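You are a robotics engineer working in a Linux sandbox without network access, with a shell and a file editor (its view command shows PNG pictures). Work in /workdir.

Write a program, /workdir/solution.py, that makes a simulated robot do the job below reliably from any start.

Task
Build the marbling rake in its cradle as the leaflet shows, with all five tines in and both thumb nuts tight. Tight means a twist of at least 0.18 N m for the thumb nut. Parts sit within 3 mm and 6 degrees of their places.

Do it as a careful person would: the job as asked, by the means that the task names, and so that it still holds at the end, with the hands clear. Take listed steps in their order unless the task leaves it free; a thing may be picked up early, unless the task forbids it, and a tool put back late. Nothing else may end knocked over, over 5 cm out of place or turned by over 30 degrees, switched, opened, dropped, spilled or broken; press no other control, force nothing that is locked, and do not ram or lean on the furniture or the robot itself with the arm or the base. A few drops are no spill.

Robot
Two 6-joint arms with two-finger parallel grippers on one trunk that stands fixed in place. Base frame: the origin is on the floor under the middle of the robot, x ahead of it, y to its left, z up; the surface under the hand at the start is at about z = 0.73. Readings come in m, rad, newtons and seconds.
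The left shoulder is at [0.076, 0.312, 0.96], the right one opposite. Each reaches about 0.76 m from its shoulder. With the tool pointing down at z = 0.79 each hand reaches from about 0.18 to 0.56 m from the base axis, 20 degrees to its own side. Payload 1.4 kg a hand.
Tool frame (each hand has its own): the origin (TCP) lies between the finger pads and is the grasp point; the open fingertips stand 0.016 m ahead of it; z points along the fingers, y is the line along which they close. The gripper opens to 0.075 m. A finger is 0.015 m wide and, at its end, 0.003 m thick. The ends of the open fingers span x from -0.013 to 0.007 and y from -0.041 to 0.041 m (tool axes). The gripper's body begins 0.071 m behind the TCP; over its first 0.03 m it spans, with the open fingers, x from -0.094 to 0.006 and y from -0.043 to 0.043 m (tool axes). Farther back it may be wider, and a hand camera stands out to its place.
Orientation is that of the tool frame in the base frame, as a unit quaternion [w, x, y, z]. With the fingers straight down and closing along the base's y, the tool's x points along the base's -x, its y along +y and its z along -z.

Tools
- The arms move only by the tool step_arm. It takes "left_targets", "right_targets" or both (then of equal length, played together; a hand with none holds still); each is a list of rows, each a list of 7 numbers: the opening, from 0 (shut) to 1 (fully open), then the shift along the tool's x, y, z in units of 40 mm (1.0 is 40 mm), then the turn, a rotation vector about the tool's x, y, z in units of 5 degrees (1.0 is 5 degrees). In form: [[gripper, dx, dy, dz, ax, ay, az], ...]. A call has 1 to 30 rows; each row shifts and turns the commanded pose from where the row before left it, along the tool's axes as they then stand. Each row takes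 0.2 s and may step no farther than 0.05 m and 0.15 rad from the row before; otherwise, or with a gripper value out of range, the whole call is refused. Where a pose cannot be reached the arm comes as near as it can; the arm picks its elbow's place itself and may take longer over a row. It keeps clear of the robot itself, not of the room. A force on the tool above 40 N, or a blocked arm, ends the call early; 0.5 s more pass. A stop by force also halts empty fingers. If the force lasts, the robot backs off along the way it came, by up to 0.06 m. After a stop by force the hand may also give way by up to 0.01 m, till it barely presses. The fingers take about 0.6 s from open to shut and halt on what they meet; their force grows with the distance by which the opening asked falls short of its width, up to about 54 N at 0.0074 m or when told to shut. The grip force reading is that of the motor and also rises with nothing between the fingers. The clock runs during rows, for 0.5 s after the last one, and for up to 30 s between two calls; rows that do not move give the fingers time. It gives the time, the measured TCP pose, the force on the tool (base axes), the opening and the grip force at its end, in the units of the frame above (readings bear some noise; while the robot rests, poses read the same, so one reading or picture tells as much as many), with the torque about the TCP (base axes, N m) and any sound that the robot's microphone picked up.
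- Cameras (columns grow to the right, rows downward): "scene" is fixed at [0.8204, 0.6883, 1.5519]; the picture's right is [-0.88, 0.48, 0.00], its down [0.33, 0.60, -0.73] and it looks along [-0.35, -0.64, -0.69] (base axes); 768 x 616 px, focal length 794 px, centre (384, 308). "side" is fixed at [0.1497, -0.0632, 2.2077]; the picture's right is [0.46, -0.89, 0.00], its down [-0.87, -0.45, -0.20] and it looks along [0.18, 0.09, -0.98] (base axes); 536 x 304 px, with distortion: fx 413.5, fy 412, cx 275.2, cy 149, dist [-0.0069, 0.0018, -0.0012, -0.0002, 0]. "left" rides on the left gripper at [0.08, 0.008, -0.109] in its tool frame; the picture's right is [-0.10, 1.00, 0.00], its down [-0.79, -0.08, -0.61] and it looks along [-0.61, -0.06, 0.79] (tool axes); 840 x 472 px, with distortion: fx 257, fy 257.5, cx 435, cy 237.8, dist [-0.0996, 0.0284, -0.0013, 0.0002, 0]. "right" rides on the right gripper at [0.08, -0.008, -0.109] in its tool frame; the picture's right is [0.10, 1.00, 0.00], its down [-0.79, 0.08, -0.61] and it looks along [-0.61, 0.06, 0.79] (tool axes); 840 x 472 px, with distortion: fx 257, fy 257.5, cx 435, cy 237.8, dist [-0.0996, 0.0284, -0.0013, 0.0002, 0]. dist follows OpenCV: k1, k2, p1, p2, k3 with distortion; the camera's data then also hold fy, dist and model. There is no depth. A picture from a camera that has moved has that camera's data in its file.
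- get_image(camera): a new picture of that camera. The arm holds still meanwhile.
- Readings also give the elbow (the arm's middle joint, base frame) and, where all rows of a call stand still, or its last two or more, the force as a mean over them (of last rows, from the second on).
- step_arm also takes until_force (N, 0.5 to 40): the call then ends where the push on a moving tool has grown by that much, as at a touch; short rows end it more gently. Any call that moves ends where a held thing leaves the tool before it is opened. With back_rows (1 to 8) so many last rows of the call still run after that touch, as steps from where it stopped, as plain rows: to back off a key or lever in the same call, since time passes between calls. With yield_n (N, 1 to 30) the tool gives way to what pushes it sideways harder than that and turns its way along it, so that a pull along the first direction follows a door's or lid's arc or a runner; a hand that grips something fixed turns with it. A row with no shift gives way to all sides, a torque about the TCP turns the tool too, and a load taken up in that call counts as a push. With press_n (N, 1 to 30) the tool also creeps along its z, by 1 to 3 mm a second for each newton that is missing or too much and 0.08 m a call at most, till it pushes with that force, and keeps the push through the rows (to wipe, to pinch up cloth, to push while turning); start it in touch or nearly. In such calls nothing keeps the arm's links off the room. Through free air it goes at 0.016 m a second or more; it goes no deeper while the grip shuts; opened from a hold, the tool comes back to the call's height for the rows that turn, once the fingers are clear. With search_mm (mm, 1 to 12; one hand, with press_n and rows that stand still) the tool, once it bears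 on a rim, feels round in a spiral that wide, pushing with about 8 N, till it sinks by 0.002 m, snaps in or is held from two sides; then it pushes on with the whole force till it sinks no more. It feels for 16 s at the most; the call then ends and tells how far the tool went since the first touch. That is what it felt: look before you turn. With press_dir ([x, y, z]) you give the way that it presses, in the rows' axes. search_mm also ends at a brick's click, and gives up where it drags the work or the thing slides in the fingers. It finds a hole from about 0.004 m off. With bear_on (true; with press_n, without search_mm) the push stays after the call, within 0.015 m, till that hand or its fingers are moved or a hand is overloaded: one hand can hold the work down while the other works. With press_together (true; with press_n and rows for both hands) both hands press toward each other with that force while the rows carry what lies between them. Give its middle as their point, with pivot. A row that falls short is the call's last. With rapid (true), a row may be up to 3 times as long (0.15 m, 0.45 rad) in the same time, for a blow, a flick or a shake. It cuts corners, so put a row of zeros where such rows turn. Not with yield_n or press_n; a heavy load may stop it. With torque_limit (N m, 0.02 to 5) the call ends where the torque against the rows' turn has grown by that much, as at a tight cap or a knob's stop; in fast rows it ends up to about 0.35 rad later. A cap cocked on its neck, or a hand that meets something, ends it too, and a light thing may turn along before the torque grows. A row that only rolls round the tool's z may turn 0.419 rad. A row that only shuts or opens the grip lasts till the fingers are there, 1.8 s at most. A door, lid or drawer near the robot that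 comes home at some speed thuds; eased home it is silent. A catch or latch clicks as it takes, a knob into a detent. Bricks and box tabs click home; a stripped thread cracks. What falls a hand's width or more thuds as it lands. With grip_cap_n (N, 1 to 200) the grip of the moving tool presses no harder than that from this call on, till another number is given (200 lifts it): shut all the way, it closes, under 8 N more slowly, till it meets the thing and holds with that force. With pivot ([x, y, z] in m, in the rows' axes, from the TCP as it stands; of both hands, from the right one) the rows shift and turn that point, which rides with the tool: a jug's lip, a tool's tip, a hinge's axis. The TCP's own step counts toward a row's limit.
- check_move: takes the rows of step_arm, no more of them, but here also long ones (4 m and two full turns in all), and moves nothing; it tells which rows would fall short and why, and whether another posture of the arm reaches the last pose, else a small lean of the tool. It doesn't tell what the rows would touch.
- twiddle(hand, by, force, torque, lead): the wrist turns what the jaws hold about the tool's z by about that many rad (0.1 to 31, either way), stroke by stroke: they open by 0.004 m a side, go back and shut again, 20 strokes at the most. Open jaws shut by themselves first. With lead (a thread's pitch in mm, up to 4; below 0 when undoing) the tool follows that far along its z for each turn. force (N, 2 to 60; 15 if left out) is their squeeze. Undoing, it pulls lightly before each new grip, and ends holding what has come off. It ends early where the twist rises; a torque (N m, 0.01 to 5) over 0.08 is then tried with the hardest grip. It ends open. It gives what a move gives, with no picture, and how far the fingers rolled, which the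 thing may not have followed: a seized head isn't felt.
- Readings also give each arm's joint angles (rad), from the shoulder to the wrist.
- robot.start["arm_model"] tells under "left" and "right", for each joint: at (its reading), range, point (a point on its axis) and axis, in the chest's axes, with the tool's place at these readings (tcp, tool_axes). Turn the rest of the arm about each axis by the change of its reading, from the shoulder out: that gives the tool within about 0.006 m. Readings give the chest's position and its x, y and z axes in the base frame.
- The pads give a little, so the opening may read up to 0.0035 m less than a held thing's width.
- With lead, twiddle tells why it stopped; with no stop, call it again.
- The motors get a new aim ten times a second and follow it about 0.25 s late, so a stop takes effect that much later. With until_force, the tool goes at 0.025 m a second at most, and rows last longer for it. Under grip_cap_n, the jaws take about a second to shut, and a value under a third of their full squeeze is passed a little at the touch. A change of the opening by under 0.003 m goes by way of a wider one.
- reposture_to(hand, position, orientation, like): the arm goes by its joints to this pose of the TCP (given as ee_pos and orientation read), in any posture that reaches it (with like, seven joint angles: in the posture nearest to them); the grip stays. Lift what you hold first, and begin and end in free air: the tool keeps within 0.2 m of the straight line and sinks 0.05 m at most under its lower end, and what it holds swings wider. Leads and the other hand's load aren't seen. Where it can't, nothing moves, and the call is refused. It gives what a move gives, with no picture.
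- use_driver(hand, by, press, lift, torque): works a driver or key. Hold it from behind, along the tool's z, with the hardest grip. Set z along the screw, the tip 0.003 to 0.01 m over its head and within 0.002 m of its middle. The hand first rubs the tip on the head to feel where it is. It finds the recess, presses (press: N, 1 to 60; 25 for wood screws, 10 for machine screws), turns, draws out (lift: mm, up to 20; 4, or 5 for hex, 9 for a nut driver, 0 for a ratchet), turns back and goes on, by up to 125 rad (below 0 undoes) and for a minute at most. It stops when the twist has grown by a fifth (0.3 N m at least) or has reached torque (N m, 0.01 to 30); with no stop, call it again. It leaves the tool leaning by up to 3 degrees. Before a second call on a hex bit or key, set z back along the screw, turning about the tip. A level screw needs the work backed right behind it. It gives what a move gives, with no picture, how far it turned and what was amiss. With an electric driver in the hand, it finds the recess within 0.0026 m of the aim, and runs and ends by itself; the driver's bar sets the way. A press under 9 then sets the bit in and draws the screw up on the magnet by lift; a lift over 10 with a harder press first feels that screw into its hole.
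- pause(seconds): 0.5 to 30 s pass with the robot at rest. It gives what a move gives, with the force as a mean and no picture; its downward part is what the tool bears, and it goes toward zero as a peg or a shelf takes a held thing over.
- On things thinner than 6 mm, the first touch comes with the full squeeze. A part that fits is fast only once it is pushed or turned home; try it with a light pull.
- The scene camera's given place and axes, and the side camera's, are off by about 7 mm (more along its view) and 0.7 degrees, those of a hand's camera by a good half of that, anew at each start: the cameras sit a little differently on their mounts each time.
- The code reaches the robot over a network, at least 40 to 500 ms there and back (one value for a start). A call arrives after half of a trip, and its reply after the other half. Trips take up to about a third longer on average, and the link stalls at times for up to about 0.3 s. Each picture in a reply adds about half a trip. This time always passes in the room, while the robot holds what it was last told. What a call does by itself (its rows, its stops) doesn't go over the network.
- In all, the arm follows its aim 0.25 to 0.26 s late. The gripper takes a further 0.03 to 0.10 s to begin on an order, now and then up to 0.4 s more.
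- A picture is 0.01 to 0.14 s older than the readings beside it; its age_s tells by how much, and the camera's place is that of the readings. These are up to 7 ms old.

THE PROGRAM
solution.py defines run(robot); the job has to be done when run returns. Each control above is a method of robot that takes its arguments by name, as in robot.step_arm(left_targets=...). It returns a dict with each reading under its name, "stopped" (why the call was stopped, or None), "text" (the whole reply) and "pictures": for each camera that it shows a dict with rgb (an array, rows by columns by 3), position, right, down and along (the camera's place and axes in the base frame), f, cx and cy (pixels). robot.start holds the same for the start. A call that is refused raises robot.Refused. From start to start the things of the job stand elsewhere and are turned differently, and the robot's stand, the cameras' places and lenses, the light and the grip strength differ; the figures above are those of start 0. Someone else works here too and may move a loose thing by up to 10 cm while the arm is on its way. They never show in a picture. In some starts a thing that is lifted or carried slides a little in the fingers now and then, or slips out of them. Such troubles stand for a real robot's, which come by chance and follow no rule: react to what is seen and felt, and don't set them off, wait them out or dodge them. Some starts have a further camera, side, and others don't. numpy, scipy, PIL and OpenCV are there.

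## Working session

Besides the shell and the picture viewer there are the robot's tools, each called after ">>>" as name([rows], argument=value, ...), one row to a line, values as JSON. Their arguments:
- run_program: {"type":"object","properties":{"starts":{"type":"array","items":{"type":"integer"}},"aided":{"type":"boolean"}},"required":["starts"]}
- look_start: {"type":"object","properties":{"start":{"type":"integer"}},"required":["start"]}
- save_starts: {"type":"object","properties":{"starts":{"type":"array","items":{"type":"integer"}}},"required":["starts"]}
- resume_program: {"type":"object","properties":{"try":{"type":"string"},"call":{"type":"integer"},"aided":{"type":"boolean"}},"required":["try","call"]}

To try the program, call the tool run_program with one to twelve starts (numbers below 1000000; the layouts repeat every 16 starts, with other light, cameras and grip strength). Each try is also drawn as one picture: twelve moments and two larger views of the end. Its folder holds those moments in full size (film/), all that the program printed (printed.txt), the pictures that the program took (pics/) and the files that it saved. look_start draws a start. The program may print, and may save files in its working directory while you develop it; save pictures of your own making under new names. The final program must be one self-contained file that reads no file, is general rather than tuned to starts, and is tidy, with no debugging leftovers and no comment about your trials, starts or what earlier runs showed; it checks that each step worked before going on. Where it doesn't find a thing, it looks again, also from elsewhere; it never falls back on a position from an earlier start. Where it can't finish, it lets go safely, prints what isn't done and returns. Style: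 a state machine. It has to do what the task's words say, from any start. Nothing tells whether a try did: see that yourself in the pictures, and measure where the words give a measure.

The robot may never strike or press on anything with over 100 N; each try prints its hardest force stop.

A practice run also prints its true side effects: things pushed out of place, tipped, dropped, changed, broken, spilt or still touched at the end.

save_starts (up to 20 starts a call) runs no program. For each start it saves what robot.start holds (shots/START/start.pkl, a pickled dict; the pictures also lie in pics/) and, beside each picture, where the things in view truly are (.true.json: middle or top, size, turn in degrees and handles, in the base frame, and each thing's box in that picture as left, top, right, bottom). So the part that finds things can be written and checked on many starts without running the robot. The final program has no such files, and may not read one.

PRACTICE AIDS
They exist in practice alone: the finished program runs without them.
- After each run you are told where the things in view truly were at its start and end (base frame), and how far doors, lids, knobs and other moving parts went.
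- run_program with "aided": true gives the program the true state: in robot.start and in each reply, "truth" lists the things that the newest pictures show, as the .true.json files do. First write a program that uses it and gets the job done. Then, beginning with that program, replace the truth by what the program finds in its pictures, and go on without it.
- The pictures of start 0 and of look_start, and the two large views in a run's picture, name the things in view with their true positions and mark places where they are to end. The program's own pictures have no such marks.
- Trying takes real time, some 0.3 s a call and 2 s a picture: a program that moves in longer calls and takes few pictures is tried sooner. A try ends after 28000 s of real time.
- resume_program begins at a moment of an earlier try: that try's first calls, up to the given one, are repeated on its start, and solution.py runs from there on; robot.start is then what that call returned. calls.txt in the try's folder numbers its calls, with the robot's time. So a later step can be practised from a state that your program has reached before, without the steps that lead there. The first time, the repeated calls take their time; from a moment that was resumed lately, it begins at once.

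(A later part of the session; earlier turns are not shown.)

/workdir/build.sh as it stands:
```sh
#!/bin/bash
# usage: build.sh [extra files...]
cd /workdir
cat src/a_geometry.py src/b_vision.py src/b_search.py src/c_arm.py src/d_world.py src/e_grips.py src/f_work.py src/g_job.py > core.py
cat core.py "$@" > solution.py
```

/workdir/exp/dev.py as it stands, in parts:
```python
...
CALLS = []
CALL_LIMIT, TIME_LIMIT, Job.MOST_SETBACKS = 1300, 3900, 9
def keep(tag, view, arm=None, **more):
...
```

```bash
cd /workdir && cat src/c_arm.py
```

```text
# ---------------------------------------------------------------- the arms

class Chain:
    """An arm's nominal kinematics, in the base frame."""

    MOVING = [0, 1, 3, 4, 5, 6]

    def __init__(self, model, chest):
        self.rest = np.array(model["at"])[self.MOVING]
        self.low, self.high = np.array(model["range"])[self.MOVING].T
        self.points = carry(chest, np.array(model["point"])[self.MOVING])
        axes = np.array(model["axis"])[self.MOVING] @ chest[:3, :3].T
        self.axes = axes / np.linalg.norm(axes, axis=1, keepdims=True)
        self.crosses = np.array([np.cross(np.eye(3), axis) for axis in self.axes])
        self.tool = chest @ pose_of(model["tcp"], np.array(model["tool_axes"]).T)

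    def forward(self, joints):
        """The tool's pose, and the joints' points and axes."""
        angles = (joints - self.rest)[:, None, None]
        spins = np.eye(3) + np.sin(angles) * self.crosses + (1 - np.cos(angles)) * (self.crosses @ self.crosses)
        steps = np.tile(np.eye(4), (6, 1, 1))
        steps[:, :3, :3] = spins
        steps[:, :3, 3] = self.points - np.einsum("kij,kj->ki", spins, self.points)
        links = np.array(list(itertools.accumulate(steps, np.matmul)))
        points = np.einsum("kij,kj->ki", links[:, :3, :3], self.points) + links[:, :3, 3]
        return links[-1] @ self.tool, points, np.einsum("kij,kj->ki", links[:, :3, :3], self.axes)

    def jacobian(self, joints, point=(0, 0, 0)):
        """The tool's pose, and the twist of a point of it for each joint's turn."""
        tool, points, axes = self.forward(joints)
        return tool, np.vstack([np.cross(axes, carry(tool, point) - points).T, axes.T])

    def elbow_up(self, tools):
        """Joint angles for an array of poses, in closed form; where they are out of reach the elbow is straight."""
        normal, roll_axis = self.axes[1], self.axes[5]
        outward = np.cross(normal, UP)
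        wrist = self.points[5] + roll_axis * ((self.points[4] - self.points[5]) @ roll_axis)
        moves = tools @ inverse(self.tool)
        wrists, rolls = moves[..., :3, :] @ np.r_[wrist, 1] - self.points[0], moves[..., :3, :3] @ roll_axis
        outwards = wrists * (1, 1, 0) / np.linalg.norm(wrists[..., :2], axis=-1, keepdims=True)

        def in_plane(vectors, out):
            return vectors[..., 2] + 1j * (vectors * out).sum(-1)

        shoulder, upper, fore, hand = in_plane(np.diff([*self.points[:4], wrist], axis=0), outward)
        pitch = np.angle(in_plane(rolls, outwards) / in_plane(roll_axis, outward))
        span = in_plane(wrists, outwards) - hand * np.exp(1j * pitch) - shoulder
        bend = np.arccos(np.clip((abs(span) ** 2 - abs(upper) ** 2 - abs(fore) ** 2) / (2 * abs(upper * fore)), -1, 1))
        lift = np.angle(span / upper / (abs(upper) + abs(fore) * np.exp(1j * bend)))
        bend -= np.angle(fore / upper)
        normals = np.cross(UP, outwards)
        hinge, marks = np.cross(normals, rolls), moves[..., :3, :3] @ self.axes[4]
        pan = self.axes[0, 2] * np.arctan2(outwards @ normal, outwards @ outward)
        yaw = np.arcsin(roll_axis @ normal) - np.arcsin(np.clip((rolls * normals).sum(-1), -1, 1))
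        roll = np.arctan2((np.cross(hinge, marks) * rolls).sum(-1), (hinge * marks).sum(-1))
        roll = wrapped(roll + self.rest[5]) - self.rest[5]
        return self.rest + np.stack([pan, lift, bend, wrapped(pitch - lift - bend), yaw, roll], -1)

    def solve(self, target, joints):
        """Joint angles for the target near the given ones, or None."""
        scale = np.array([1, 1, 1, 0.2, 0.2, 0.2])
        last = np.inf
        for count in range(40):
            tool, slopes = self.jacobian(joints)
            miss = twist_between(tool, target) * scale
            size = np.linalg.norm(miss)
            if size < 2e-5:
                return joints
            if count > 6 and size > 0.97 * last:
                break
            last, slopes = size, slopes * scale[:, None]
            step = np.linalg.solve(slopes.T @ slopes + 2e-5 * np.eye(6), slopes.T @ miss)
            joints = np.clip(joints + step * min(1, 0.4 / abs(step).max()), self.low, self.high)
        return None


class Calibration:
    """A Kalman filter for where the tool and its camera truly are, given the motors' angles.

    Its state holds the joints' offsets, their sag under the arm's weight, their play (which changes with
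    every move), the twist of the shoulder, the shift of the fingers and the turn of the camera on the hand.
    """

    OFFSETS, SAG, PLAY, BASE, FLANGE, MOUNT = (slice(0, 6), slice(6, 8), slice(8, 14), slice(14, 20),
                                               slice(20, 23), slice(23, 26))
    PLAY_SIZE = np.array([2.0, 2.0, 2.0, 3.0, 3.0, 4.0]) * 1e-3

    def __init__(self, chain, jig_in_base, mount):
        self.chain, self.base, self.mount = chain, inverse(jig_in_base), mount
        self.state = np.zeros(26)
        self.covariance = np.diag(np.r_[0.012, 0.02, 0.02, 0.04, 0.04, 0.06, 0.02, 0.02, self.PLAY_SIZE,
                                        0.015, 0.015, 0.006, 0.008, 0.012, 0.015, [0.003] * 3, [0.006] * 3] ** 2)
        self.last_joints = None

    def _parts(self, joints, state):
        _, points, _ = self.chain.forward(joints)
        overhang = np.linalg.norm(points[3, :2] - points[1:3, :2], axis=1) / 0.25 - (1.6, 0.9)
        offsets = state[self.OFFSETS] + state[self.PLAY]
        offsets[1:3] += state[self.SAG] * overhang
        base = self.base @ displaced(np.eye(4), state[self.BASE], self.chain.points[0])
        return offsets, base, pose_of(state[self.FLANGE])

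    def tool(self, joints, state=None):
        offsets, base, flange = self._parts(joints, self.state if state is None else state)
        return base @ self.chain.forward(joints + offsets)[0] @ flange

    def camera(self, joints, state):
        return self.tool(joints, state) @ displaced(self.mount, np.r_[0, 0, 0, state[self.MOUNT]], FINGERTIP)

    def jacobian(self, joints, point):
        offsets, base, flange = self._parts(joints, self.state)
        slopes = self.chain.jacobian(joints + offsets, carry(flange, point))[1]
        return np.kron(np.eye(2), base[:3, :3]) @ slopes

    def postures(self, tools):
        """Rough motor angles for an array of poses."""
        _, base, flange = self._parts(self.chain.rest, self.state)
        return self.chain.elbow_up(inverse(base) @ tools @ inverse(flange)) - self.state[self.OFFSETS]

    def joints_for(self, tool, near):
        """Motor angles that truly bring the tool to the pose, or None."""
        for _ in range(2):
            offsets, base, flange = self._parts(near, self.state)
            found = self.chain.solve(inverse(base) @ tool @ inverse(flange), near + offsets)
            if found is None:
                return None
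            near = found - offsets
        return near

    def _slopes(self, joints, state):
        camera = self.camera(joints, state)
        return camera, np.array([twist_between(camera, self.camera(joints, state + 1e-5 * unit)) / 1e-5
                                 for unit in np.eye(len(state))]).T

    def predict(self, joints):
        """Forgets some of the play, as far as the arm has moved, and gives the belief."""
        if self.last_joints is not None:
            kept = np.ones(len(self.state))
            kept[self.PLAY] = 0.85 * np.exp(-abs(joints - self.last_joints).max() / 0.4)
            self.state *= kept
            self.covariance *= np.outer(kept, kept)
            self.covariance[self.PLAY, self.PLAY] += np.diag((1 - kept[self.PLAY] ** 2) * self.PLAY_SIZE ** 2)
        self.last_joints = joints
        return self.belief(joints)

    def belief(self, joints):
        """The camera's expected pose and the covariance of its twist."""
        camera, slopes = self._slopes(joints, self.state)
        return camera, slopes @ self.covariance @ slopes.T + spread(0.3 * MM, 0.001)

    def update(self, joints, camera, information):
        """Takes in a camera pose that was measured with this information matrix."""
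        noise = np.linalg.inv(information + spread(1.0, 1.0)) + spread(0.05 * MM, 2e-4)
        state = self.state
        for _ in range(3):
            expected, slopes = self._slopes(joints, state)
            gain = self.covariance @ slopes.T @ np.linalg.inv(slopes @ self.covariance @ slopes.T + noise)
            state = self.state + gain @ (twist_between(expected, camera) + slopes @ (state - self.state))
        rest = np.eye(len(state)) - gain @ slopes
        self.state, self.covariance = state, rest @ self.covariance @ rest.T + gain @ noise @ gain.T


class Setback(Exception):
    """A step did not work out; the state machine decides how to go on."""


class Interrupted(Setback):
    """The robot ended a move early."""


class Arm:
    """Moves one hand to true poses, allowing for the friction in its soft joints, and takes its pictures."""

    FRICTION = np.array([6.2, 15.0, 5.0, 4.0, 4.5, 5.5]) * 1e-3
    BACKLASH = 0.0028

    def __init__(self, robot, side, jig_in_base):
        self.robot, self.side, self.sign = robot, side, 1 if side == "left" else -1
        start = robot.start
        self.first_view = View(start["pictures"][side])
        chest = pose_of(start["chest position"], np.array(start["chest axes"]).T)
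        self.chain = Chain(start["arm_model"][side], chest)
        self.joints = np.array(start[side + "_joint angles"])[Chain.MOVING]
        self.reply, self.opening = start, FULL_OPENING
        self.read(start)
        self.aim, self.bias = self.joints.copy(), np.zeros(6)
        self.command = self.chain.forward(self.aim)[0]
        mount = inverse(self.command) @ self.first_view.pose
        self.calibration = Calibration(self.chain, jig_in_base, mount)
        self.grip, self.held, self.parked, self.calibrated = 1.0, None, False, False

    def read(self, reply, aims=()):
        """Reads the joints from a reply; the first link trails its motor by the backlash."""
        self.reply = reply
        joints = np.array(reply[self.side + "_joint angles"])[Chain.MOVING]
        tool, slopes = self.chain.jacobian(joints)
        slopes = slopes[:3]
        miss = np.array(reply[self.side + "_ee_pos"]) - tool[:3, 3]
        joints += slopes.T @ np.linalg.solve(slopes @ slopes.T + 0.03 * np.eye(3), miss)
        link = self.joints[0]
        for aim in aims:
            link = np.clip(link, aim[0] - 2 * self.FRICTION[0], aim[0] + 2 * self.FRICTION[0])
        joints[0] = np.clip(link, joints[0] - self.BACKLASH, joints[0] + self.BACKLASH)
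        self.joints = joints
        self.opening = float(reply[self.side + "_width"])

    @property
    def tool(self):
        return self.calibration.tool(self.joints)

    def joints_for(self, tool, near=None):
        return self.calibration.joints_for(tool, self.joints if near is None else near)

    def posture(self, tool):
        """Joint angles for the tool's pose with the elbow up, or None."""
        return self.joints_for(tool, np.clip(self.calibration.postures(tool), self.chain.low, self.chain.high))

    def ease(self, tools):
        """How well the arm takes each of an array of poses: 1 with room to spare, 0 at the end of its range."""
        joints = self.calibration.postures(tools)
        room = np.minimum(joints - self.chain.low, self.chain.high - joints).min(-1)
        return np.minimum(np.minimum(room, (joints[..., 2] - 0.42) / 2) / 0.25, 1)

    def raised(self, joints, angle):
        """The joint angles with the shoulder drawn up, a folded elbow opened a little and the hand's lean kept."""
        fold = np.clip(joints[2] - 1.8, 0, 0.7)
        change = angle * np.array([0, -1, -fold, 1 + fold, 0, 0])
        return np.clip(joints + change, self.chain.low + 0.03, self.chain.high - 0.03)

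    def play(self, aims, **options):
        """Runs through joint aims, one row each unless a step is too long for that."""
        rows, marks, pose = [], [], self.command
        for aim in aims:
            start, target = pose, self.chain.forward(aim)[0]
            whole = twist_between(start, target)
            count = int(max(np.linalg.norm(whole[:3]) / 0.048, np.linalg.norm(whole[3:]) / 0.145)) + 1
            for k in range(1, count + 1):
                following = displaced(start, whole * k / count)
                step = inverse(pose) @ following
                rows.append(np.r_[self.grip, step[:3, 3] / 0.04, turn_vector(step[:3, :3]) / (5 * DEG)].tolist())
                marks.append((following, aim))
                pose = following
        for first in range(0, len(rows), 30):
            reply = self.robot.step_arm(**{self.side + "_targets": rows[first:first + 30]}, **options)
            self.read(reply, [aim for _, aim in marks[first:first + 30]])
            self.command, self.aim = marks[first:first + 30][-1]
            if reply["stopped"] or "out of reach" in reply["text"]:
                self.relax("the commanded pose is now the measured one" in (reply["stopped"] or ""))
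                raise Interrupted(f"the {self.side} arm did not get there: {reply['stopped'] or 'out of reach'}")

    def relax(self, done):
        """Sets the commanded pose to where the hand is, unless the robot has done so."""
        self.aim = self.joints.copy()
        self.command = self.chain.forward(self.aim)[0]
        if not done:
            x, y, z, w = Rotation.from_matrix(self.command[:3, :3]).as_quat().tolist()
            with contextlib.suppress(self.robot.Refused):
                self.robot.reposture_to(hand=self.side, position=self.command[:3, 3].tolist(),
                                        orientation=[w, x, y, z], like=self.reply[self.side + "_joint angles"])

    def aims_along(self, path):
        """Joint aims that draw the joints along a path of joint angles, against their friction."""
        aims, ways, last = [], np.zeros(6), self.joints
        for joints in path:
            moving = abs(joints - last) > 0.0005
            ways, last = np.where(moving, np.sign(joints - last), ways), np.where(moving, joints, last)
            aims.append(joints + self.bias + ways * self.FRICTION)
        return aims

    def follow(self, path, free=True):
        """Follows joint angles; in free air, what is missed at the end corrects later aims."""
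        self.play(self.aims_along(path))
        if free:
            self.bias = np.clip(self.bias + np.clip(0.5 * (path[-1] - self.joints), -0.004, 0.004), -0.025, 0.025)

    def line(self, target, step=0.02, point=(0, 0, 0)):
        """Joint angles along a straight line of a point of the tool, easing out at the end."""
        start, near = self.tool, self.joints
        whole = twist_between(start, target, point)
        count = int(max(np.linalg.norm(whole[:3]), 0.22 * np.linalg.norm(whole[3:])) / step) + 1
        path = []
        for share in [*np.arange(1, count) / count, 1 - 0.45 / count, 1 - 0.1 / count, 1]:
            near = self.joints_for(displaced(start, whole * share, carry(start, point)), near)
            if near is None:
                raise Setback(f"the {self.side} arm cannot reach along a line")
            path.append(near)
        return path

    def glide(self, target, step=0.02, point=(0, 0, 0), free=True):
        self.follow(self.line(target, step, point), free)

    def swing(self, corners):
        """Moves through joint angles on straight lines between them, easing into each."""
        path, start = [], self.joints
        for end in corners:
            distance = np.linalg.norm((self.calibration.tool(end) - self.calibration.tool(start))[:3, 3])
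            count = int(max(abs(end - start).max() / 0.1, distance / 0.03)) + 3
            path += [start + share * (end - start) for share in np.sin(np.arange(1, count + 1) / count * np.pi / 2)]
            start = end
        self.follow(path)

    def misses(self, target, point, tolerance):
        return abs(twist_between(self.tool, target, point) / tolerance).max() > 1

    def settle(self, target, point, tolerance, rounds=4):
        """Brings a point of the tool to its place, within a tolerance for each part of the twist.

        The large joints stick and slip, so the last millimetres are left to the wrist where it can make them.
        """
        for _ in range(rounds):
            if not self.misses(target, point, tolerance):
                return
            miss = twist_between(self.tool, target, point) / tolerance
            slopes = self.calibration.jacobian(self.joints, point) / tolerance[:, None]
            for free in ([3, 4, 5], [0, 3, 4, 5], [0, 2, 3, 4, 5], [0, 1, 2, 3, 4, 5]):
                change = np.zeros(6)
                change[free] = np.linalg.lstsq(slopes[:, free], miss, rcond=None)[0]
                if abs(miss - slopes @ change).max() < 0.6:
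                    break
            change[abs(change) * abs(slopes).max(0) < 0.25] = 0
            self.follow([self.joints + 0.6 * change, self.joints + change])

        """Moves the fingers, which are sometimes slow to start."""
        self.grip = float(np.clip(opening / FULL_OPENING, 0, 1))
        self.play([self.joints + self.bias] * 2)
        if self.opening < self.grip * FULL_OPENING - 3 * MM:
            self.play([self.aim] * 2)

    def grasp(self, width):
        """Shuts the fingers and tells whether they hold something of this width."""
        self.set_grip(0)
        if not self.holds(width):
            self.play([self.aim] * 2)
        return self.holds(width)

    def holds(self, width):
        return max(width - 4 * MM, 0.5 * MM) < self.opening < width + 2 * MM

    def bodies_at(self, tool, opening=None):
        """The hand, its camera and what it holds, with the tool in this pose."""
        held = [(self.held.shape, tool @ self.held.in_hand)] if self.held else []
        return hand_bodies(tool, self.opening if opening is None else opening) + [(CAMERA_HOUSING, tool)] + held

    def bodies(self):
        return self.bodies_at(self.tool)

    def links(self):
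        """The upper arm and the forearm."""
        _, points, axes = self.chain.forward(self.joints)
        ways = np.diff(points[1:4], axis=0) - np.outer(np.diff(points[1:4], axis=0) @ axes[1], axes[1])
        ways /= np.linalg.norm(ways, axis=1, keepdims=True)
        return [(ARM_LINK, self.calibration.base @ pose_of(point, np.c_[way, axes[1], np.cross(way, axes[1])]))
                for point, way in zip(points[1:], ways)]

    def mount_camera(self, views):
        """Corrects the camera's place on the hand by where pictures show the open fingertips, if they do."""
        view, across = self.first_view, np.array([0, self.opening + FINGERTIP_THICKNESS, 0])
        view.pose = self.calibration.mount
        greys = [other.rgb.astype(np.float32).mean(2) for other in [view] + views]
        greys.append(np.max(greys, axis=0))
        pixels = []
        for side in (-0.99, 0.99):
            found = (fingertip_pixel(grey, view.project(FINGERTIP + side * across / 2)) for grey in greys)
            found = np.array([pixel for pixel in found if pixel is not None]).reshape(-1, 2)
            agreeing = np.linalg.norm(found - found[:, None], axis=2) < 0.5
            if agreeing.sum() == len(found):
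                return False
            pixels.append(found[agreeing[agreeing.sum(1).argmax()]].mean(0))
        first, second = view.rays(pixels)
        depths = np.linalg.lstsq(np.c_[-first, second], across, rcond=None)[0]
        offset = view.eye + (depths[0] * first + depths[1] * second) / 2 - FINGERTIP
        if np.linalg.norm(offset) > 0.02:
            return False
        self.calibration.mount[:3, 3] -= offset
        self.calibration.state[Calibration.FLANGE] += offset
        return True

    def look(self, things, robot_bodies):
        """Takes a picture and places it against the jig, which the things and the robot may hide in part."""
        view = View(self.robot.get_image(camera=self.side)["pictures"][self.side])
        view.pose, view.doubt = self.calibration.predict(self.joints)
        view.blockers = [body for body in self.bodies() if body[0] is not CAMERA_HOUSING] + robot_bodies
        rough = np.sqrt(view.doubt[3:, 3:].trace()) > 0.03
        fit = Fit(JIG, np.eye(4), [view], 2 * view.doubt, view.eye, things)
        if rough:
            fit.solve(0.8, 5, (10, 8, 6, 6, 4, 4, 3, 2, 1.5))
        else:
            fit.solve(0.68, 2, Fit.NARROW_BLURS)
        view.placed = fit.support > 0.55 and fit.count > (300 if rough else 40)
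        if view.placed:
            self.calibration.update(self.joints, inverse(fit.pose) @ view.pose, fit.information)
            view.pose, view.doubt = self.calibration.belief(self.joints)
        view.blockers = hand_bodies(self.tool, self.opening) + robot_bodies
        return view
```

```bash
cd /workdir && cat src/a_geometry.py; cat pm.py show.py summ.py | head -120
```

```text
"""Builds the marbling rake in its cradle: round tines, flat tines, handle bar, thumb nuts.

The jig is the parts board with its posts, the cradle and the rake head.  It is found anew at each
start, and all places are given in its frame: the origin lies on the floor under the middle of the
rake head, y runs along the rake head, x away from the robot and z up.  The hand cameras find their
own pose against a model of the jig, which also calibrates the soft arms as they work.

A pose is a 4 x 4 matrix, a twist is a shift followed by a rotation vector, a body is a pair of a
shape and a pose, and a worth rates a choice from 0 (impossible) to about 1 (easy).
The state machine is the class Job at the end of the file.
"""
import contextlib
import enum
import itertools
import typing

import cv2
import numpy as np
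from scipy.spatial import ConvexHull
from scipy.spatial.transform import Rotation

MM = 0.001
DEG = np.pi / 180
UP = np.array([0.0, 0.0, 1.0])


# ---------------------------------------------------------------- poses

def turn(vector):
    return Rotation.from_rotvec(vector).as_matrix()


def turn_vector(matrix):
    return Rotation.from_matrix(matrix).as_rotvec()


def pose_of(position=(0, 0, 0), axes=None):
    pose = np.eye(4)
    pose[:3, 3] = position
    if axes is not None:
        u, _, v = np.linalg.svd(axes)
        pose[:3, :3] = u @ v
    return pose


def flat_pose(x, y, z, yaw=0.0):
    return pose_of((x, y, z), turn(UP * yaw))


def inverse(pose):
    result = np.eye(4)
    result[:3, :3] = pose[:3, :3].T
    result[:3, 3] = -pose[:3, 3] @ pose[:3, :3]
    return result


def carry(pose, points):
    """Points given in a pose's frame, in the frame of the pose itself."""
    return np.asarray(points) @ pose[:3, :3].T + pose[:3, 3]


def carry_each(poses, points):
    return points @ poses[:, :3, :3].transpose(0, 2, 1) + poses[:, None, :3, 3]


def poses_of(positions, axes):
    poses = np.tile(np.eye(4), (len(positions), 1, 1))
    poses[:, :3, 3], poses[:, :3, :3] = positions, axes
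    return poses


def displaced(pose, twist, centre=None):
    """The pose turned by twist[3:] about the centre and shifted by twist[:3]."""
    centre = pose[:3, 3] if centre is None else np.asarray(centre)
    spin = turn(twist[3:])
    result = np.eye(4)
    result[:3, :3] = spin @ pose[:3, :3]
    result[:3, 3] = centre + spin @ (pose[:3, 3] - centre) + twist[:3]
    return result


def shifted(pose, shift):
    return displaced(pose, np.r_[shift, 0, 0, 0])


def spun(vector, centre=(0, 0, 0)):
    """The pose that turns about a centre."""
    return displaced(np.eye(4), np.r_[0, 0, 0, vector], centre)


def twist_between(start, end, point=(0, 0, 0)):
    """Shift of a point that rides with the pose, and the turn, from one pose to another."""
    return np.r_[carry(end, point) - carry(start, point), turn_vector(end[:3, :3] @ start[:3, :3].T)]


def spread(shift, angle):
    """A covariance of twists from standard deviations."""
    return np.diag(np.r_[np.broadcast_to(shift, 3), np.broadcast_to(angle, 3)] ** 2)


def spread_in(pose, shift, angle):
    """A covariance of twists from standard deviations along a pose's own axes."""
    axes = np.kron(np.eye(2), pose[:3, :3])
    return axes @ spread(shift, angle) @ axes.T


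def tilt_of(pose):
    return float(np.arccos(np.clip(pose[2, 2], -1, 1)))


def yaw_of(pose):
    return float(np.arctan2(pose[1, 0] - pose[0, 1], pose[0, 0] + pose[1, 1]))


def wrapped(angle, period=2 * np.pi):
    return (angle + period / 2) % period - period / 2


def heading_of(tool):
    """The direction in which the tool leans, or would lean: square to the line along which it closes."""
    return np.arctan2(-tool[..., 0, 1], tool[..., 1, 1])


def tool_axes(yaw, lean):
    """Fingers down and closing level, leaning away from the camera toward the direction yaw."""
    return turn(UP * yaw) @ turn([0, -lean, 0]) @ np.diag([-1.0, 1.0, -1.0])


# ---------------------------------------------------------------- shapes

def box(xs, ys, zs):
    """All points with these coordinates: the corners of a box, or a grid."""
    return np.array(list(itertools.product(xs, ys, zs)), float)


def ring(x, y, z, radius, count=24):
    angles = np.arange(count) * 2 * np.pi / count
    return np.c_[x + radius * np.cos(angles), y + radius * np.sin(angles), np.full(count, z)]


def rod(x, y, *levels, count=24):
    """An upright body of revolution from (z, radius) pairs."""
    return np.vstack([ring(x, y, z, radius, count) for z, radius in levels])


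def along(start, end, spacing):
    count = max(1, int(np.linalg.norm(end - start) / spacing))
    return start + ((np.arange(count) + 0.5) / count)[:, None] * (end - start)


class Shape:
    """A union of convex pieces, with outlines (marks) drawn on its faces."""

    def __init__(self, pieces, marks=(), spacing=2 * MM):
        self.pieces = pieces
        planes, samples = [], []
        self.hulls = [ConvexHull(vertices) for vertices in pieces]
        for vertices, hull in zip(pieces, self.hulls):
            planes.append(np.unique(hull.equations.round(7), axis=0))
            for face, neighbours in enumerate(hull.neighbors):
                for k, other in enumerate(neighbours):
                    normals = hull.equations[[face, other], :3]
                    if other > face and normals[0] @ normals[1] < 0.9999:
                        start, end = vertices[np.delete(hull.simplices[face], k)]
                        samples.append(self._edge(start, end, normals, spacing))
        for outline in marks:
            for start, end in zip(outline, np.roll(outline, 1, axis=0)):
                samples.append(self._edge(start, end, np.zeros((2, 3)), spacing))
        self.planes = np.vstack(planes)
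        self.first = np.cumsum([0] + [len(p) for p in planes[:-1]])
        self.points, self.tangents, self.side_a, self.side_b = np.split(np.vstack(samples), 4, axis=1)
        self.sharp = (self.side_a * self.side_b).sum(1) < 0.6
        corners = np.vstack(pieces + [self.points])
        self.skin = corners[np.unique((corners / (3 * MM)).round(), axis=0, return_index=True)[1]]
        self.low, self.high = corners.min(0), corners.max(0)

    @staticmethod
    def _edge(start, end, normals, spacing):
        points = along(start, end, spacing)
        rest = np.r_[(end - start) / np.linalg.norm(end - start), normals.ravel()]
        return np.c_[points, np.tile(rest, (len(points), 1))]

    def distance(self, points):
        """A lower bound of each point's distance from the shape; below zero inside it."""
        heights = points @ self.planes[:, :3].T + self.planes[:, 3]
        return np.maximum.reduceat(heights, self.first, axis=-1).min(-1)

    def nearest(self, points, limit):
        """The least distance of any of the points, as far as it is below the limit."""
        near = points[((points > self.low - limit) & (points < self.high + limit)).all(1)]
        return min(limit, self.distance(near).min()) if len(near) else limit

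    def hides(self, points, eye, margin):
        """Which points the shape, grown by the margin, hides from the eye."""
        here = points @ self.planes[:, :3].T + self.planes[:, 3] - margin
        there = self.planes[:, :3] @ eye + self.planes[:, 3] - margin
        crossing = here / (here - there + 1e-12)
        enter = np.maximum.reduceat(np.where(there <= here, crossing, 0), self.first, axis=1)
        leave = np.minimum.reduceat(np.where(there > here, crossing, 1), self.first, axis=1)
        return (np.maximum(enter, 0) < np.minimum(leave, 1)).any(1)

    def outline(self, eyes):
        """Which edge samples make a line in a picture taken from an eye, or from each of several."""
        facing_a, facing_b = (eyes @ side.T - (self.points * side).sum(1) for side in (self.side_a, self.side_b))
        return np.where(self.sharp, np.maximum(facing_a, facing_b) >= 0, facing_a * facing_b < 0)

    def surface(self, count, pieces):
        """Points spread evenly over the outside of the first so many pieces, and their normals."""
        random = np.random.RandomState(0)
        triangles = np.vstack([hull.points[hull.simplices] for hull in self.hulls[:pieces]])
        normals = np.vstack([hull.equations[:, :3] for hull in self.hulls[:pieces]])
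        areas = np.linalg.norm(np.cross(triangles[:, 1] - triangles[:, 0], triangles[:, 2] - triangles[:, 0]), axis=1)
        chosen = np.searchsorted(np.cumsum(areas) / areas.sum(), (np.arange(count) + 0.5) / count)
        points = (triangles[chosen] * random.dirichlet(np.ones(3), count)[..., None]).sum(1)
        outside = self.distance(points + 0.1 * MM * normals[chosen]) > 0
        return points[outside], normals[chosen[outside]]


def clearance(bodies, obstacles, limit=0.02):
    """The least distance between two lists of bodies, as far as it is below the limit."""
    for (shape, pose), (other, other_pose) in itertools.product(bodies, obstacles):
        relative = inverse(other_pose) @ pose
        middle = carry(relative, (shape.low + shape.high) / 2)
        outside = np.maximum(np.maximum(other.low - middle, middle - other.high), 0)
        if np.linalg.norm(outside) < np.linalg.norm(shape.high - shape.low) / 2 + max(limit, 0):
            limit = min(limit, other.nearest(carry(relative, shape.skin), max(limit, 0)),
                        shape.nearest(carry(inverse(relative), other.skin), max(limit, 0)))
    return limit


# ---------------------------------------------------------------- the jig and the parts

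TABLE_Z, BOARD_Z, POST_Z, RAKE_Z, STUD_Z = 0.730, 0.741, 0.793, 0.795, 0.830
BOARD_X, BOARD_Y = (-0.090, 0.160), (-0.280, 0.280)
JIG_MIDDLE = (0.0, 0.0, 0.77)
STUD_YS = (0.078, -0.078)
SEAT_YS = {"round": (0.052, 0.0, -0.052), "flat": (0.026, -0.026)}
POSTS = (("round", -0.035, 0.220), ("round", -0.035, 0.165), ("round", -0.035, -0.220),
         ("flat", 0.025, 0.195), ("flat", -0.035, -0.165))
HEAD_HEIGHT, TINE_LENGTH = 0.014, 0.050
BAR_Z, BAR_THICKNESS, HANDLE_HEIGHT = RAKE_Z + HEAD_HEIGHT, 0.010, 0.048
NUT_RADIUS, NUT_HEIGHT, BOSS_RADIUS, BOSS_HEIGHT = 0.0144, 0.017, 0.0089, 0.005

RAKE_PIECES = [box((-0.016, 0.016), (-0.096, 0.096), (0.779, RAKE_Z))] + [
    rod(0, y, (RAKE_Z, 0.004), (STUD_Z - 0.001, 0.004), (STUD_Z, 0.0031), count=16) for y in STUD_YS]
RAKE_HOLES = [ring(0, y, RAKE_Z, 0.0026, 12) for y in SEAT_YS["round"]] + [
    box((-0.0018, 0.0018), (y - 0.0063, y + 0.0063), (RAKE_Z,))[[0, 1, 3, 2]] for y in SEAT_YS["flat"]]
RAKE = Shape(RAKE_PIECES, RAKE_HOLES)
CRADLE_PIECES = [box((-0.027, 0.027), (s * 0.068, s * 0.1078), (BOARD_Z, 0.7909)) for s in (1, -1)]
DARK_PIECES = CRADLE_PIECES + [box((-0.022, 0.022), (-0.068, 0.068), (BOARD_Z,))]
JIG = Shape([box(BOARD_X, BOARD_Y, (TABLE_Z, BOARD_Z))] + RAKE_PIECES + CRADLE_PIECES
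            + [box((x - 0.013, x + 0.013), (y - 0.013, y + 0.013), (BOARD_Z, POST_Z)) for _, x, y in POSTS],
            RAKE_HOLES, 3 * MM)
TABLE_AND_LEAFLET = Shape([box((-0.6, 0.6), (-1, 1), (0.6, TABLE_Z)),
                           np.vstack([box((0.19, 0.6), (-0.4, 0.4), (TABLE_Z,)),
                                      box((0.30, 0.6), (-0.4, 0.4), (1.0,))])], spacing=1.0)
# The robot's own body, in its base frame.
TRUNK_FRONT = 0.165
TRUNK = Shape([box((-0.12, TRUNK_FRONT), (-0.44, 0.44), (0.76, 0.88)), rod(0, 0, (0.88, 0.06), (1.6, 0.06), count=8)]
              + [box((-0.12, 0.135), (s * 0.2, s * 0.4), (0.88, 1.05)) for s in (1, -1)], spacing=1.0)

# A tine's origin lies under its head; that of the handle bar and of a nut in its bottom face.
SHAPES = {
    "round": Shape([rod(0, 0, (0, 0.007), (HEAD_HEIGHT - 0.0004, 0.007)),
                    rod(0, 0, (0, 0.0025), (-0.044, 0.0025), (-TINE_LENGTH, 0.0005), count=16)], spacing=1.5 * MM),
    "flat": Shape([box((-0.006, 0.006), (-0.008, 0.008), (0, HEAD_HEIGHT - 0.0004)),
                   np.vstack([box((-0.0015, 0.0015), (-0.006, 0.006), (0, -0.044)),
                              box((-0.0004, 0.0004), (-0.003, 0.003), (-TINE_LENGTH,))])], spacing=1.5 * MM),
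    "handle": Shape([box((-0.014, 0.014), (-0.096, 0.096), (0, BAR_THICKNESS)),
                     np.vstack([box((-0.007, 0.007), (-0.026, 0.026), (BAR_THICKNESS,)),
                                box((-0.007, 0.007), (-0.032, 0.032), (0.040,)),
                                box((-0.007, 0.007), (-0.0305, 0.0305), (0.045,)),
                                box((-0.006, 0.006), (-0.026, 0.026), (HANDLE_HEIGHT - 0.0003,))])],
                    [ring(0, y, BAR_THICKNESS, 0.0042, 12) for y in STUD_YS]),
    "nut": Shape([rod(0, 0, (BOSS_HEIGHT, NUT_RADIUS), (NUT_HEIGHT, NUT_RADIUS), count=36),
                  rod(0, 0, (0, BOSS_RADIUS), (BOSS_HEIGHT, BOSS_RADIUS))],
                 [ring(0, 0, z, 0.0041, 16) for z in (0, NUT_HEIGHT)], 1.5 * MM),
}


# ---------------------------------------------------------------- the hand, in the tool's frame

FULL_OPENING = 0.075
FINGERTIP = np.array([0.006, 0.0, 0.016])
FINGERTIP_THICKNESS = 0.0034
PAD_GIVE = 1.4 * MM
# Sections through a finger: z, the x of its back and its thickness.
FINGER_SECTIONS = ((0.016, -0.004, FINGERTIP_THICKNESS), (-0.004, -0.020, 0.0085), (-0.038, -0.048, 0.022),
                   (-0.058, -0.088, 0.026), (-0.072, -0.090, 0.026))


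def finger_shape(side):
    sections = [box((back, FINGERTIP[0]), (0, side * thickness), (z,)) for z, back, thickness in FINGER_SECTIONS]
    return Shape([np.vstack(pair) for pair in zip(sections, sections[1:])], spacing=4 * MM)


FINGERS = {side: finger_shape(side) for side in (1, -1)}
PALM = Shape([box((-0.094, 0.006), (-0.043, 0.043), (-0.101, -0.066)),
              rod(-0.044, 0, (-0.101, 0.031), (-0.240, 0.031), count=12)], spacing=8 * MM)
CAMERA_HOUSING = Shape([box((-0.015, 0.080), (-0.012, 0.012), (-0.122, -0.109)),
                        box((0.072, 0.102), (-0.021, 0.021), (-0.132, -0.103))], spacing=6 * MM)
ARM_LINK = Shape([box((-0.05, 0.31), (-0.05, 0.05), (-0.05, 0.05))], spacing=1.0)


def hand_bodies(tool, opening):
    """The fingers and the palm."""
    return [(FINGERS[s], tool @ pose_of((0, s * opening / 2, 0))) for s in (1, -1)] + [(PALM, tool)]
import sys,cv2,glob,numpy as np,os
from mont import mont
run=sys.argv[1]; x0,y0,x1,y1,sc,cols=map(int,sys.argv[2:8]); ims=[]
fs=sorted(glob.glob(f'runs/{run}/pics/*.png'),key=lambda f:int(os.path.basename(f).split('_')[0]))
for k in sys.argv[8:]:
    f=fs[int(k)]
    im=cv2.imread(f)[y0:y1,x0:x1]; im=(255*(im/255.)**0.65).astype(np.uint8)
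    im=cv2.resize(im,None,fx=sc,fy=sc,interpolation=cv2.INTER_CUBIC)[::-1,::-1].copy()
    cv2.putText(im,k+' '+f.split('/')[-1][:-4],(3,14),0,0.5,(0,0,255),1); ims.append(im)
mont(ims,'v/show.png',cols)
from lv import *
import sys
run=sys.argv[1]; kind=sys.argv[2]; half=int(sys.argv[3]); ds=load(run)
ims=[]
for k in map(int,sys.argv[4:]):
    d=ds[k]; v=view(d)
    bodies=[(SHAPES[kk],p) for kk,p in d.get('parts',[]) if p is not None and (kk==kind or kind=='all')]
    c=carry(d['tool'],FINGERTIP) if 'tool' in d else np.array([0,0,.78])
    ims.append(around(v,c,(int(half*1.3),half),max(1,round(190/half)),bodies,label=k))
mont(ims,'v/show.png',3)
import sys,re,glob
for run in sys.argv[1:]:
    out=[]; 
    for l in open(f'runs/{run}/dev.txt'):
        w=l.split()
        if l.startswith('=='):
            if w[1] in('TAKE','LAY_DOWN','INSPECT','SLACKEN','SEEK'): out.append(f'{w[1][:2].lower() if w[1]=="TAKE" else w[1]}{"-"+w[2][0] if w[1]=="TAKE" else ""}:{w[-2][1:]}')
            if w[1]=='SCREW' and not any(o.startswith('SCREW') for o in out): out.append('SCREW:'+w[-2][1:])
        elif l.startswith('Setback'): out.append('['+l[9:60].strip()+']')
        elif w and w[0]=='down' and 'to=-7' in l:
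            z=[float(x) for x in re.search(r'off=\[(.*)\]',l).group(1).split()][2::3]
            if min(z)>-1.6: out.append('x')
        elif w and w[0] in('slow','no','review','SHORT','SOUND'): out.append('{'+l.strip()[:60]+'}')
    print(run[4:],' '.join(out)[:1100])
```

```bash
cd /workdir && cat runs/027_start66/printed.txt; echo; cat runs/027_start79/printed.txt; ls runs/027_start79; head -5 runs/027_start79/calls.txt; ls runs/027_start79/pics | wc -l
```

```text
Setback: the round tine does not go into its place
Setback: the round tine does not go into its place
Setback: the round tine does not go into its place
Setback: the thumb nut is not where it was
The rake is built and both thumb nuts are tight.

Setback: a thumb nut jammed without getting tight
Setback: a thumb nut jammed without getting tight
The rake is built and both thumb nuts are tight.
calls.txt
film
film.png
pics
printed.txt
solution.py
1 0.2 s get_image
2 0.4 s get_image
3 4.9 s get_image
4 5.1 s get_image
5 8.1 s step_arm
426
```

```bash
cd /workdir && sed -i 's/^CALL_LIMIT, TIME_LIMIT, Job.MOST_SETBACKS = 1300, 3900, 9/CALL_LIMIT, TIME_LIMIT, Job.MOST_SETBACKS = 1400, 4500, 9/' exp/dev.py && ./build.sh exp/dev.py && python lint.py solution.py | grep -v "unused local" | head; python -c "import solution"
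```

```text
undefined T0 g
undefined T0 g
undefined T0 run
never read: ['__getattr__', '__init__']
attributes never set: ['_getframe', 'close', 'co_name', 'deepcopy', 'equations', 'f_code', 'f_locals', 'format_exc', 'get_image', 'last', 'neighbors', 'reposture_to', 'simplices', 'step_arm', 'time']
```

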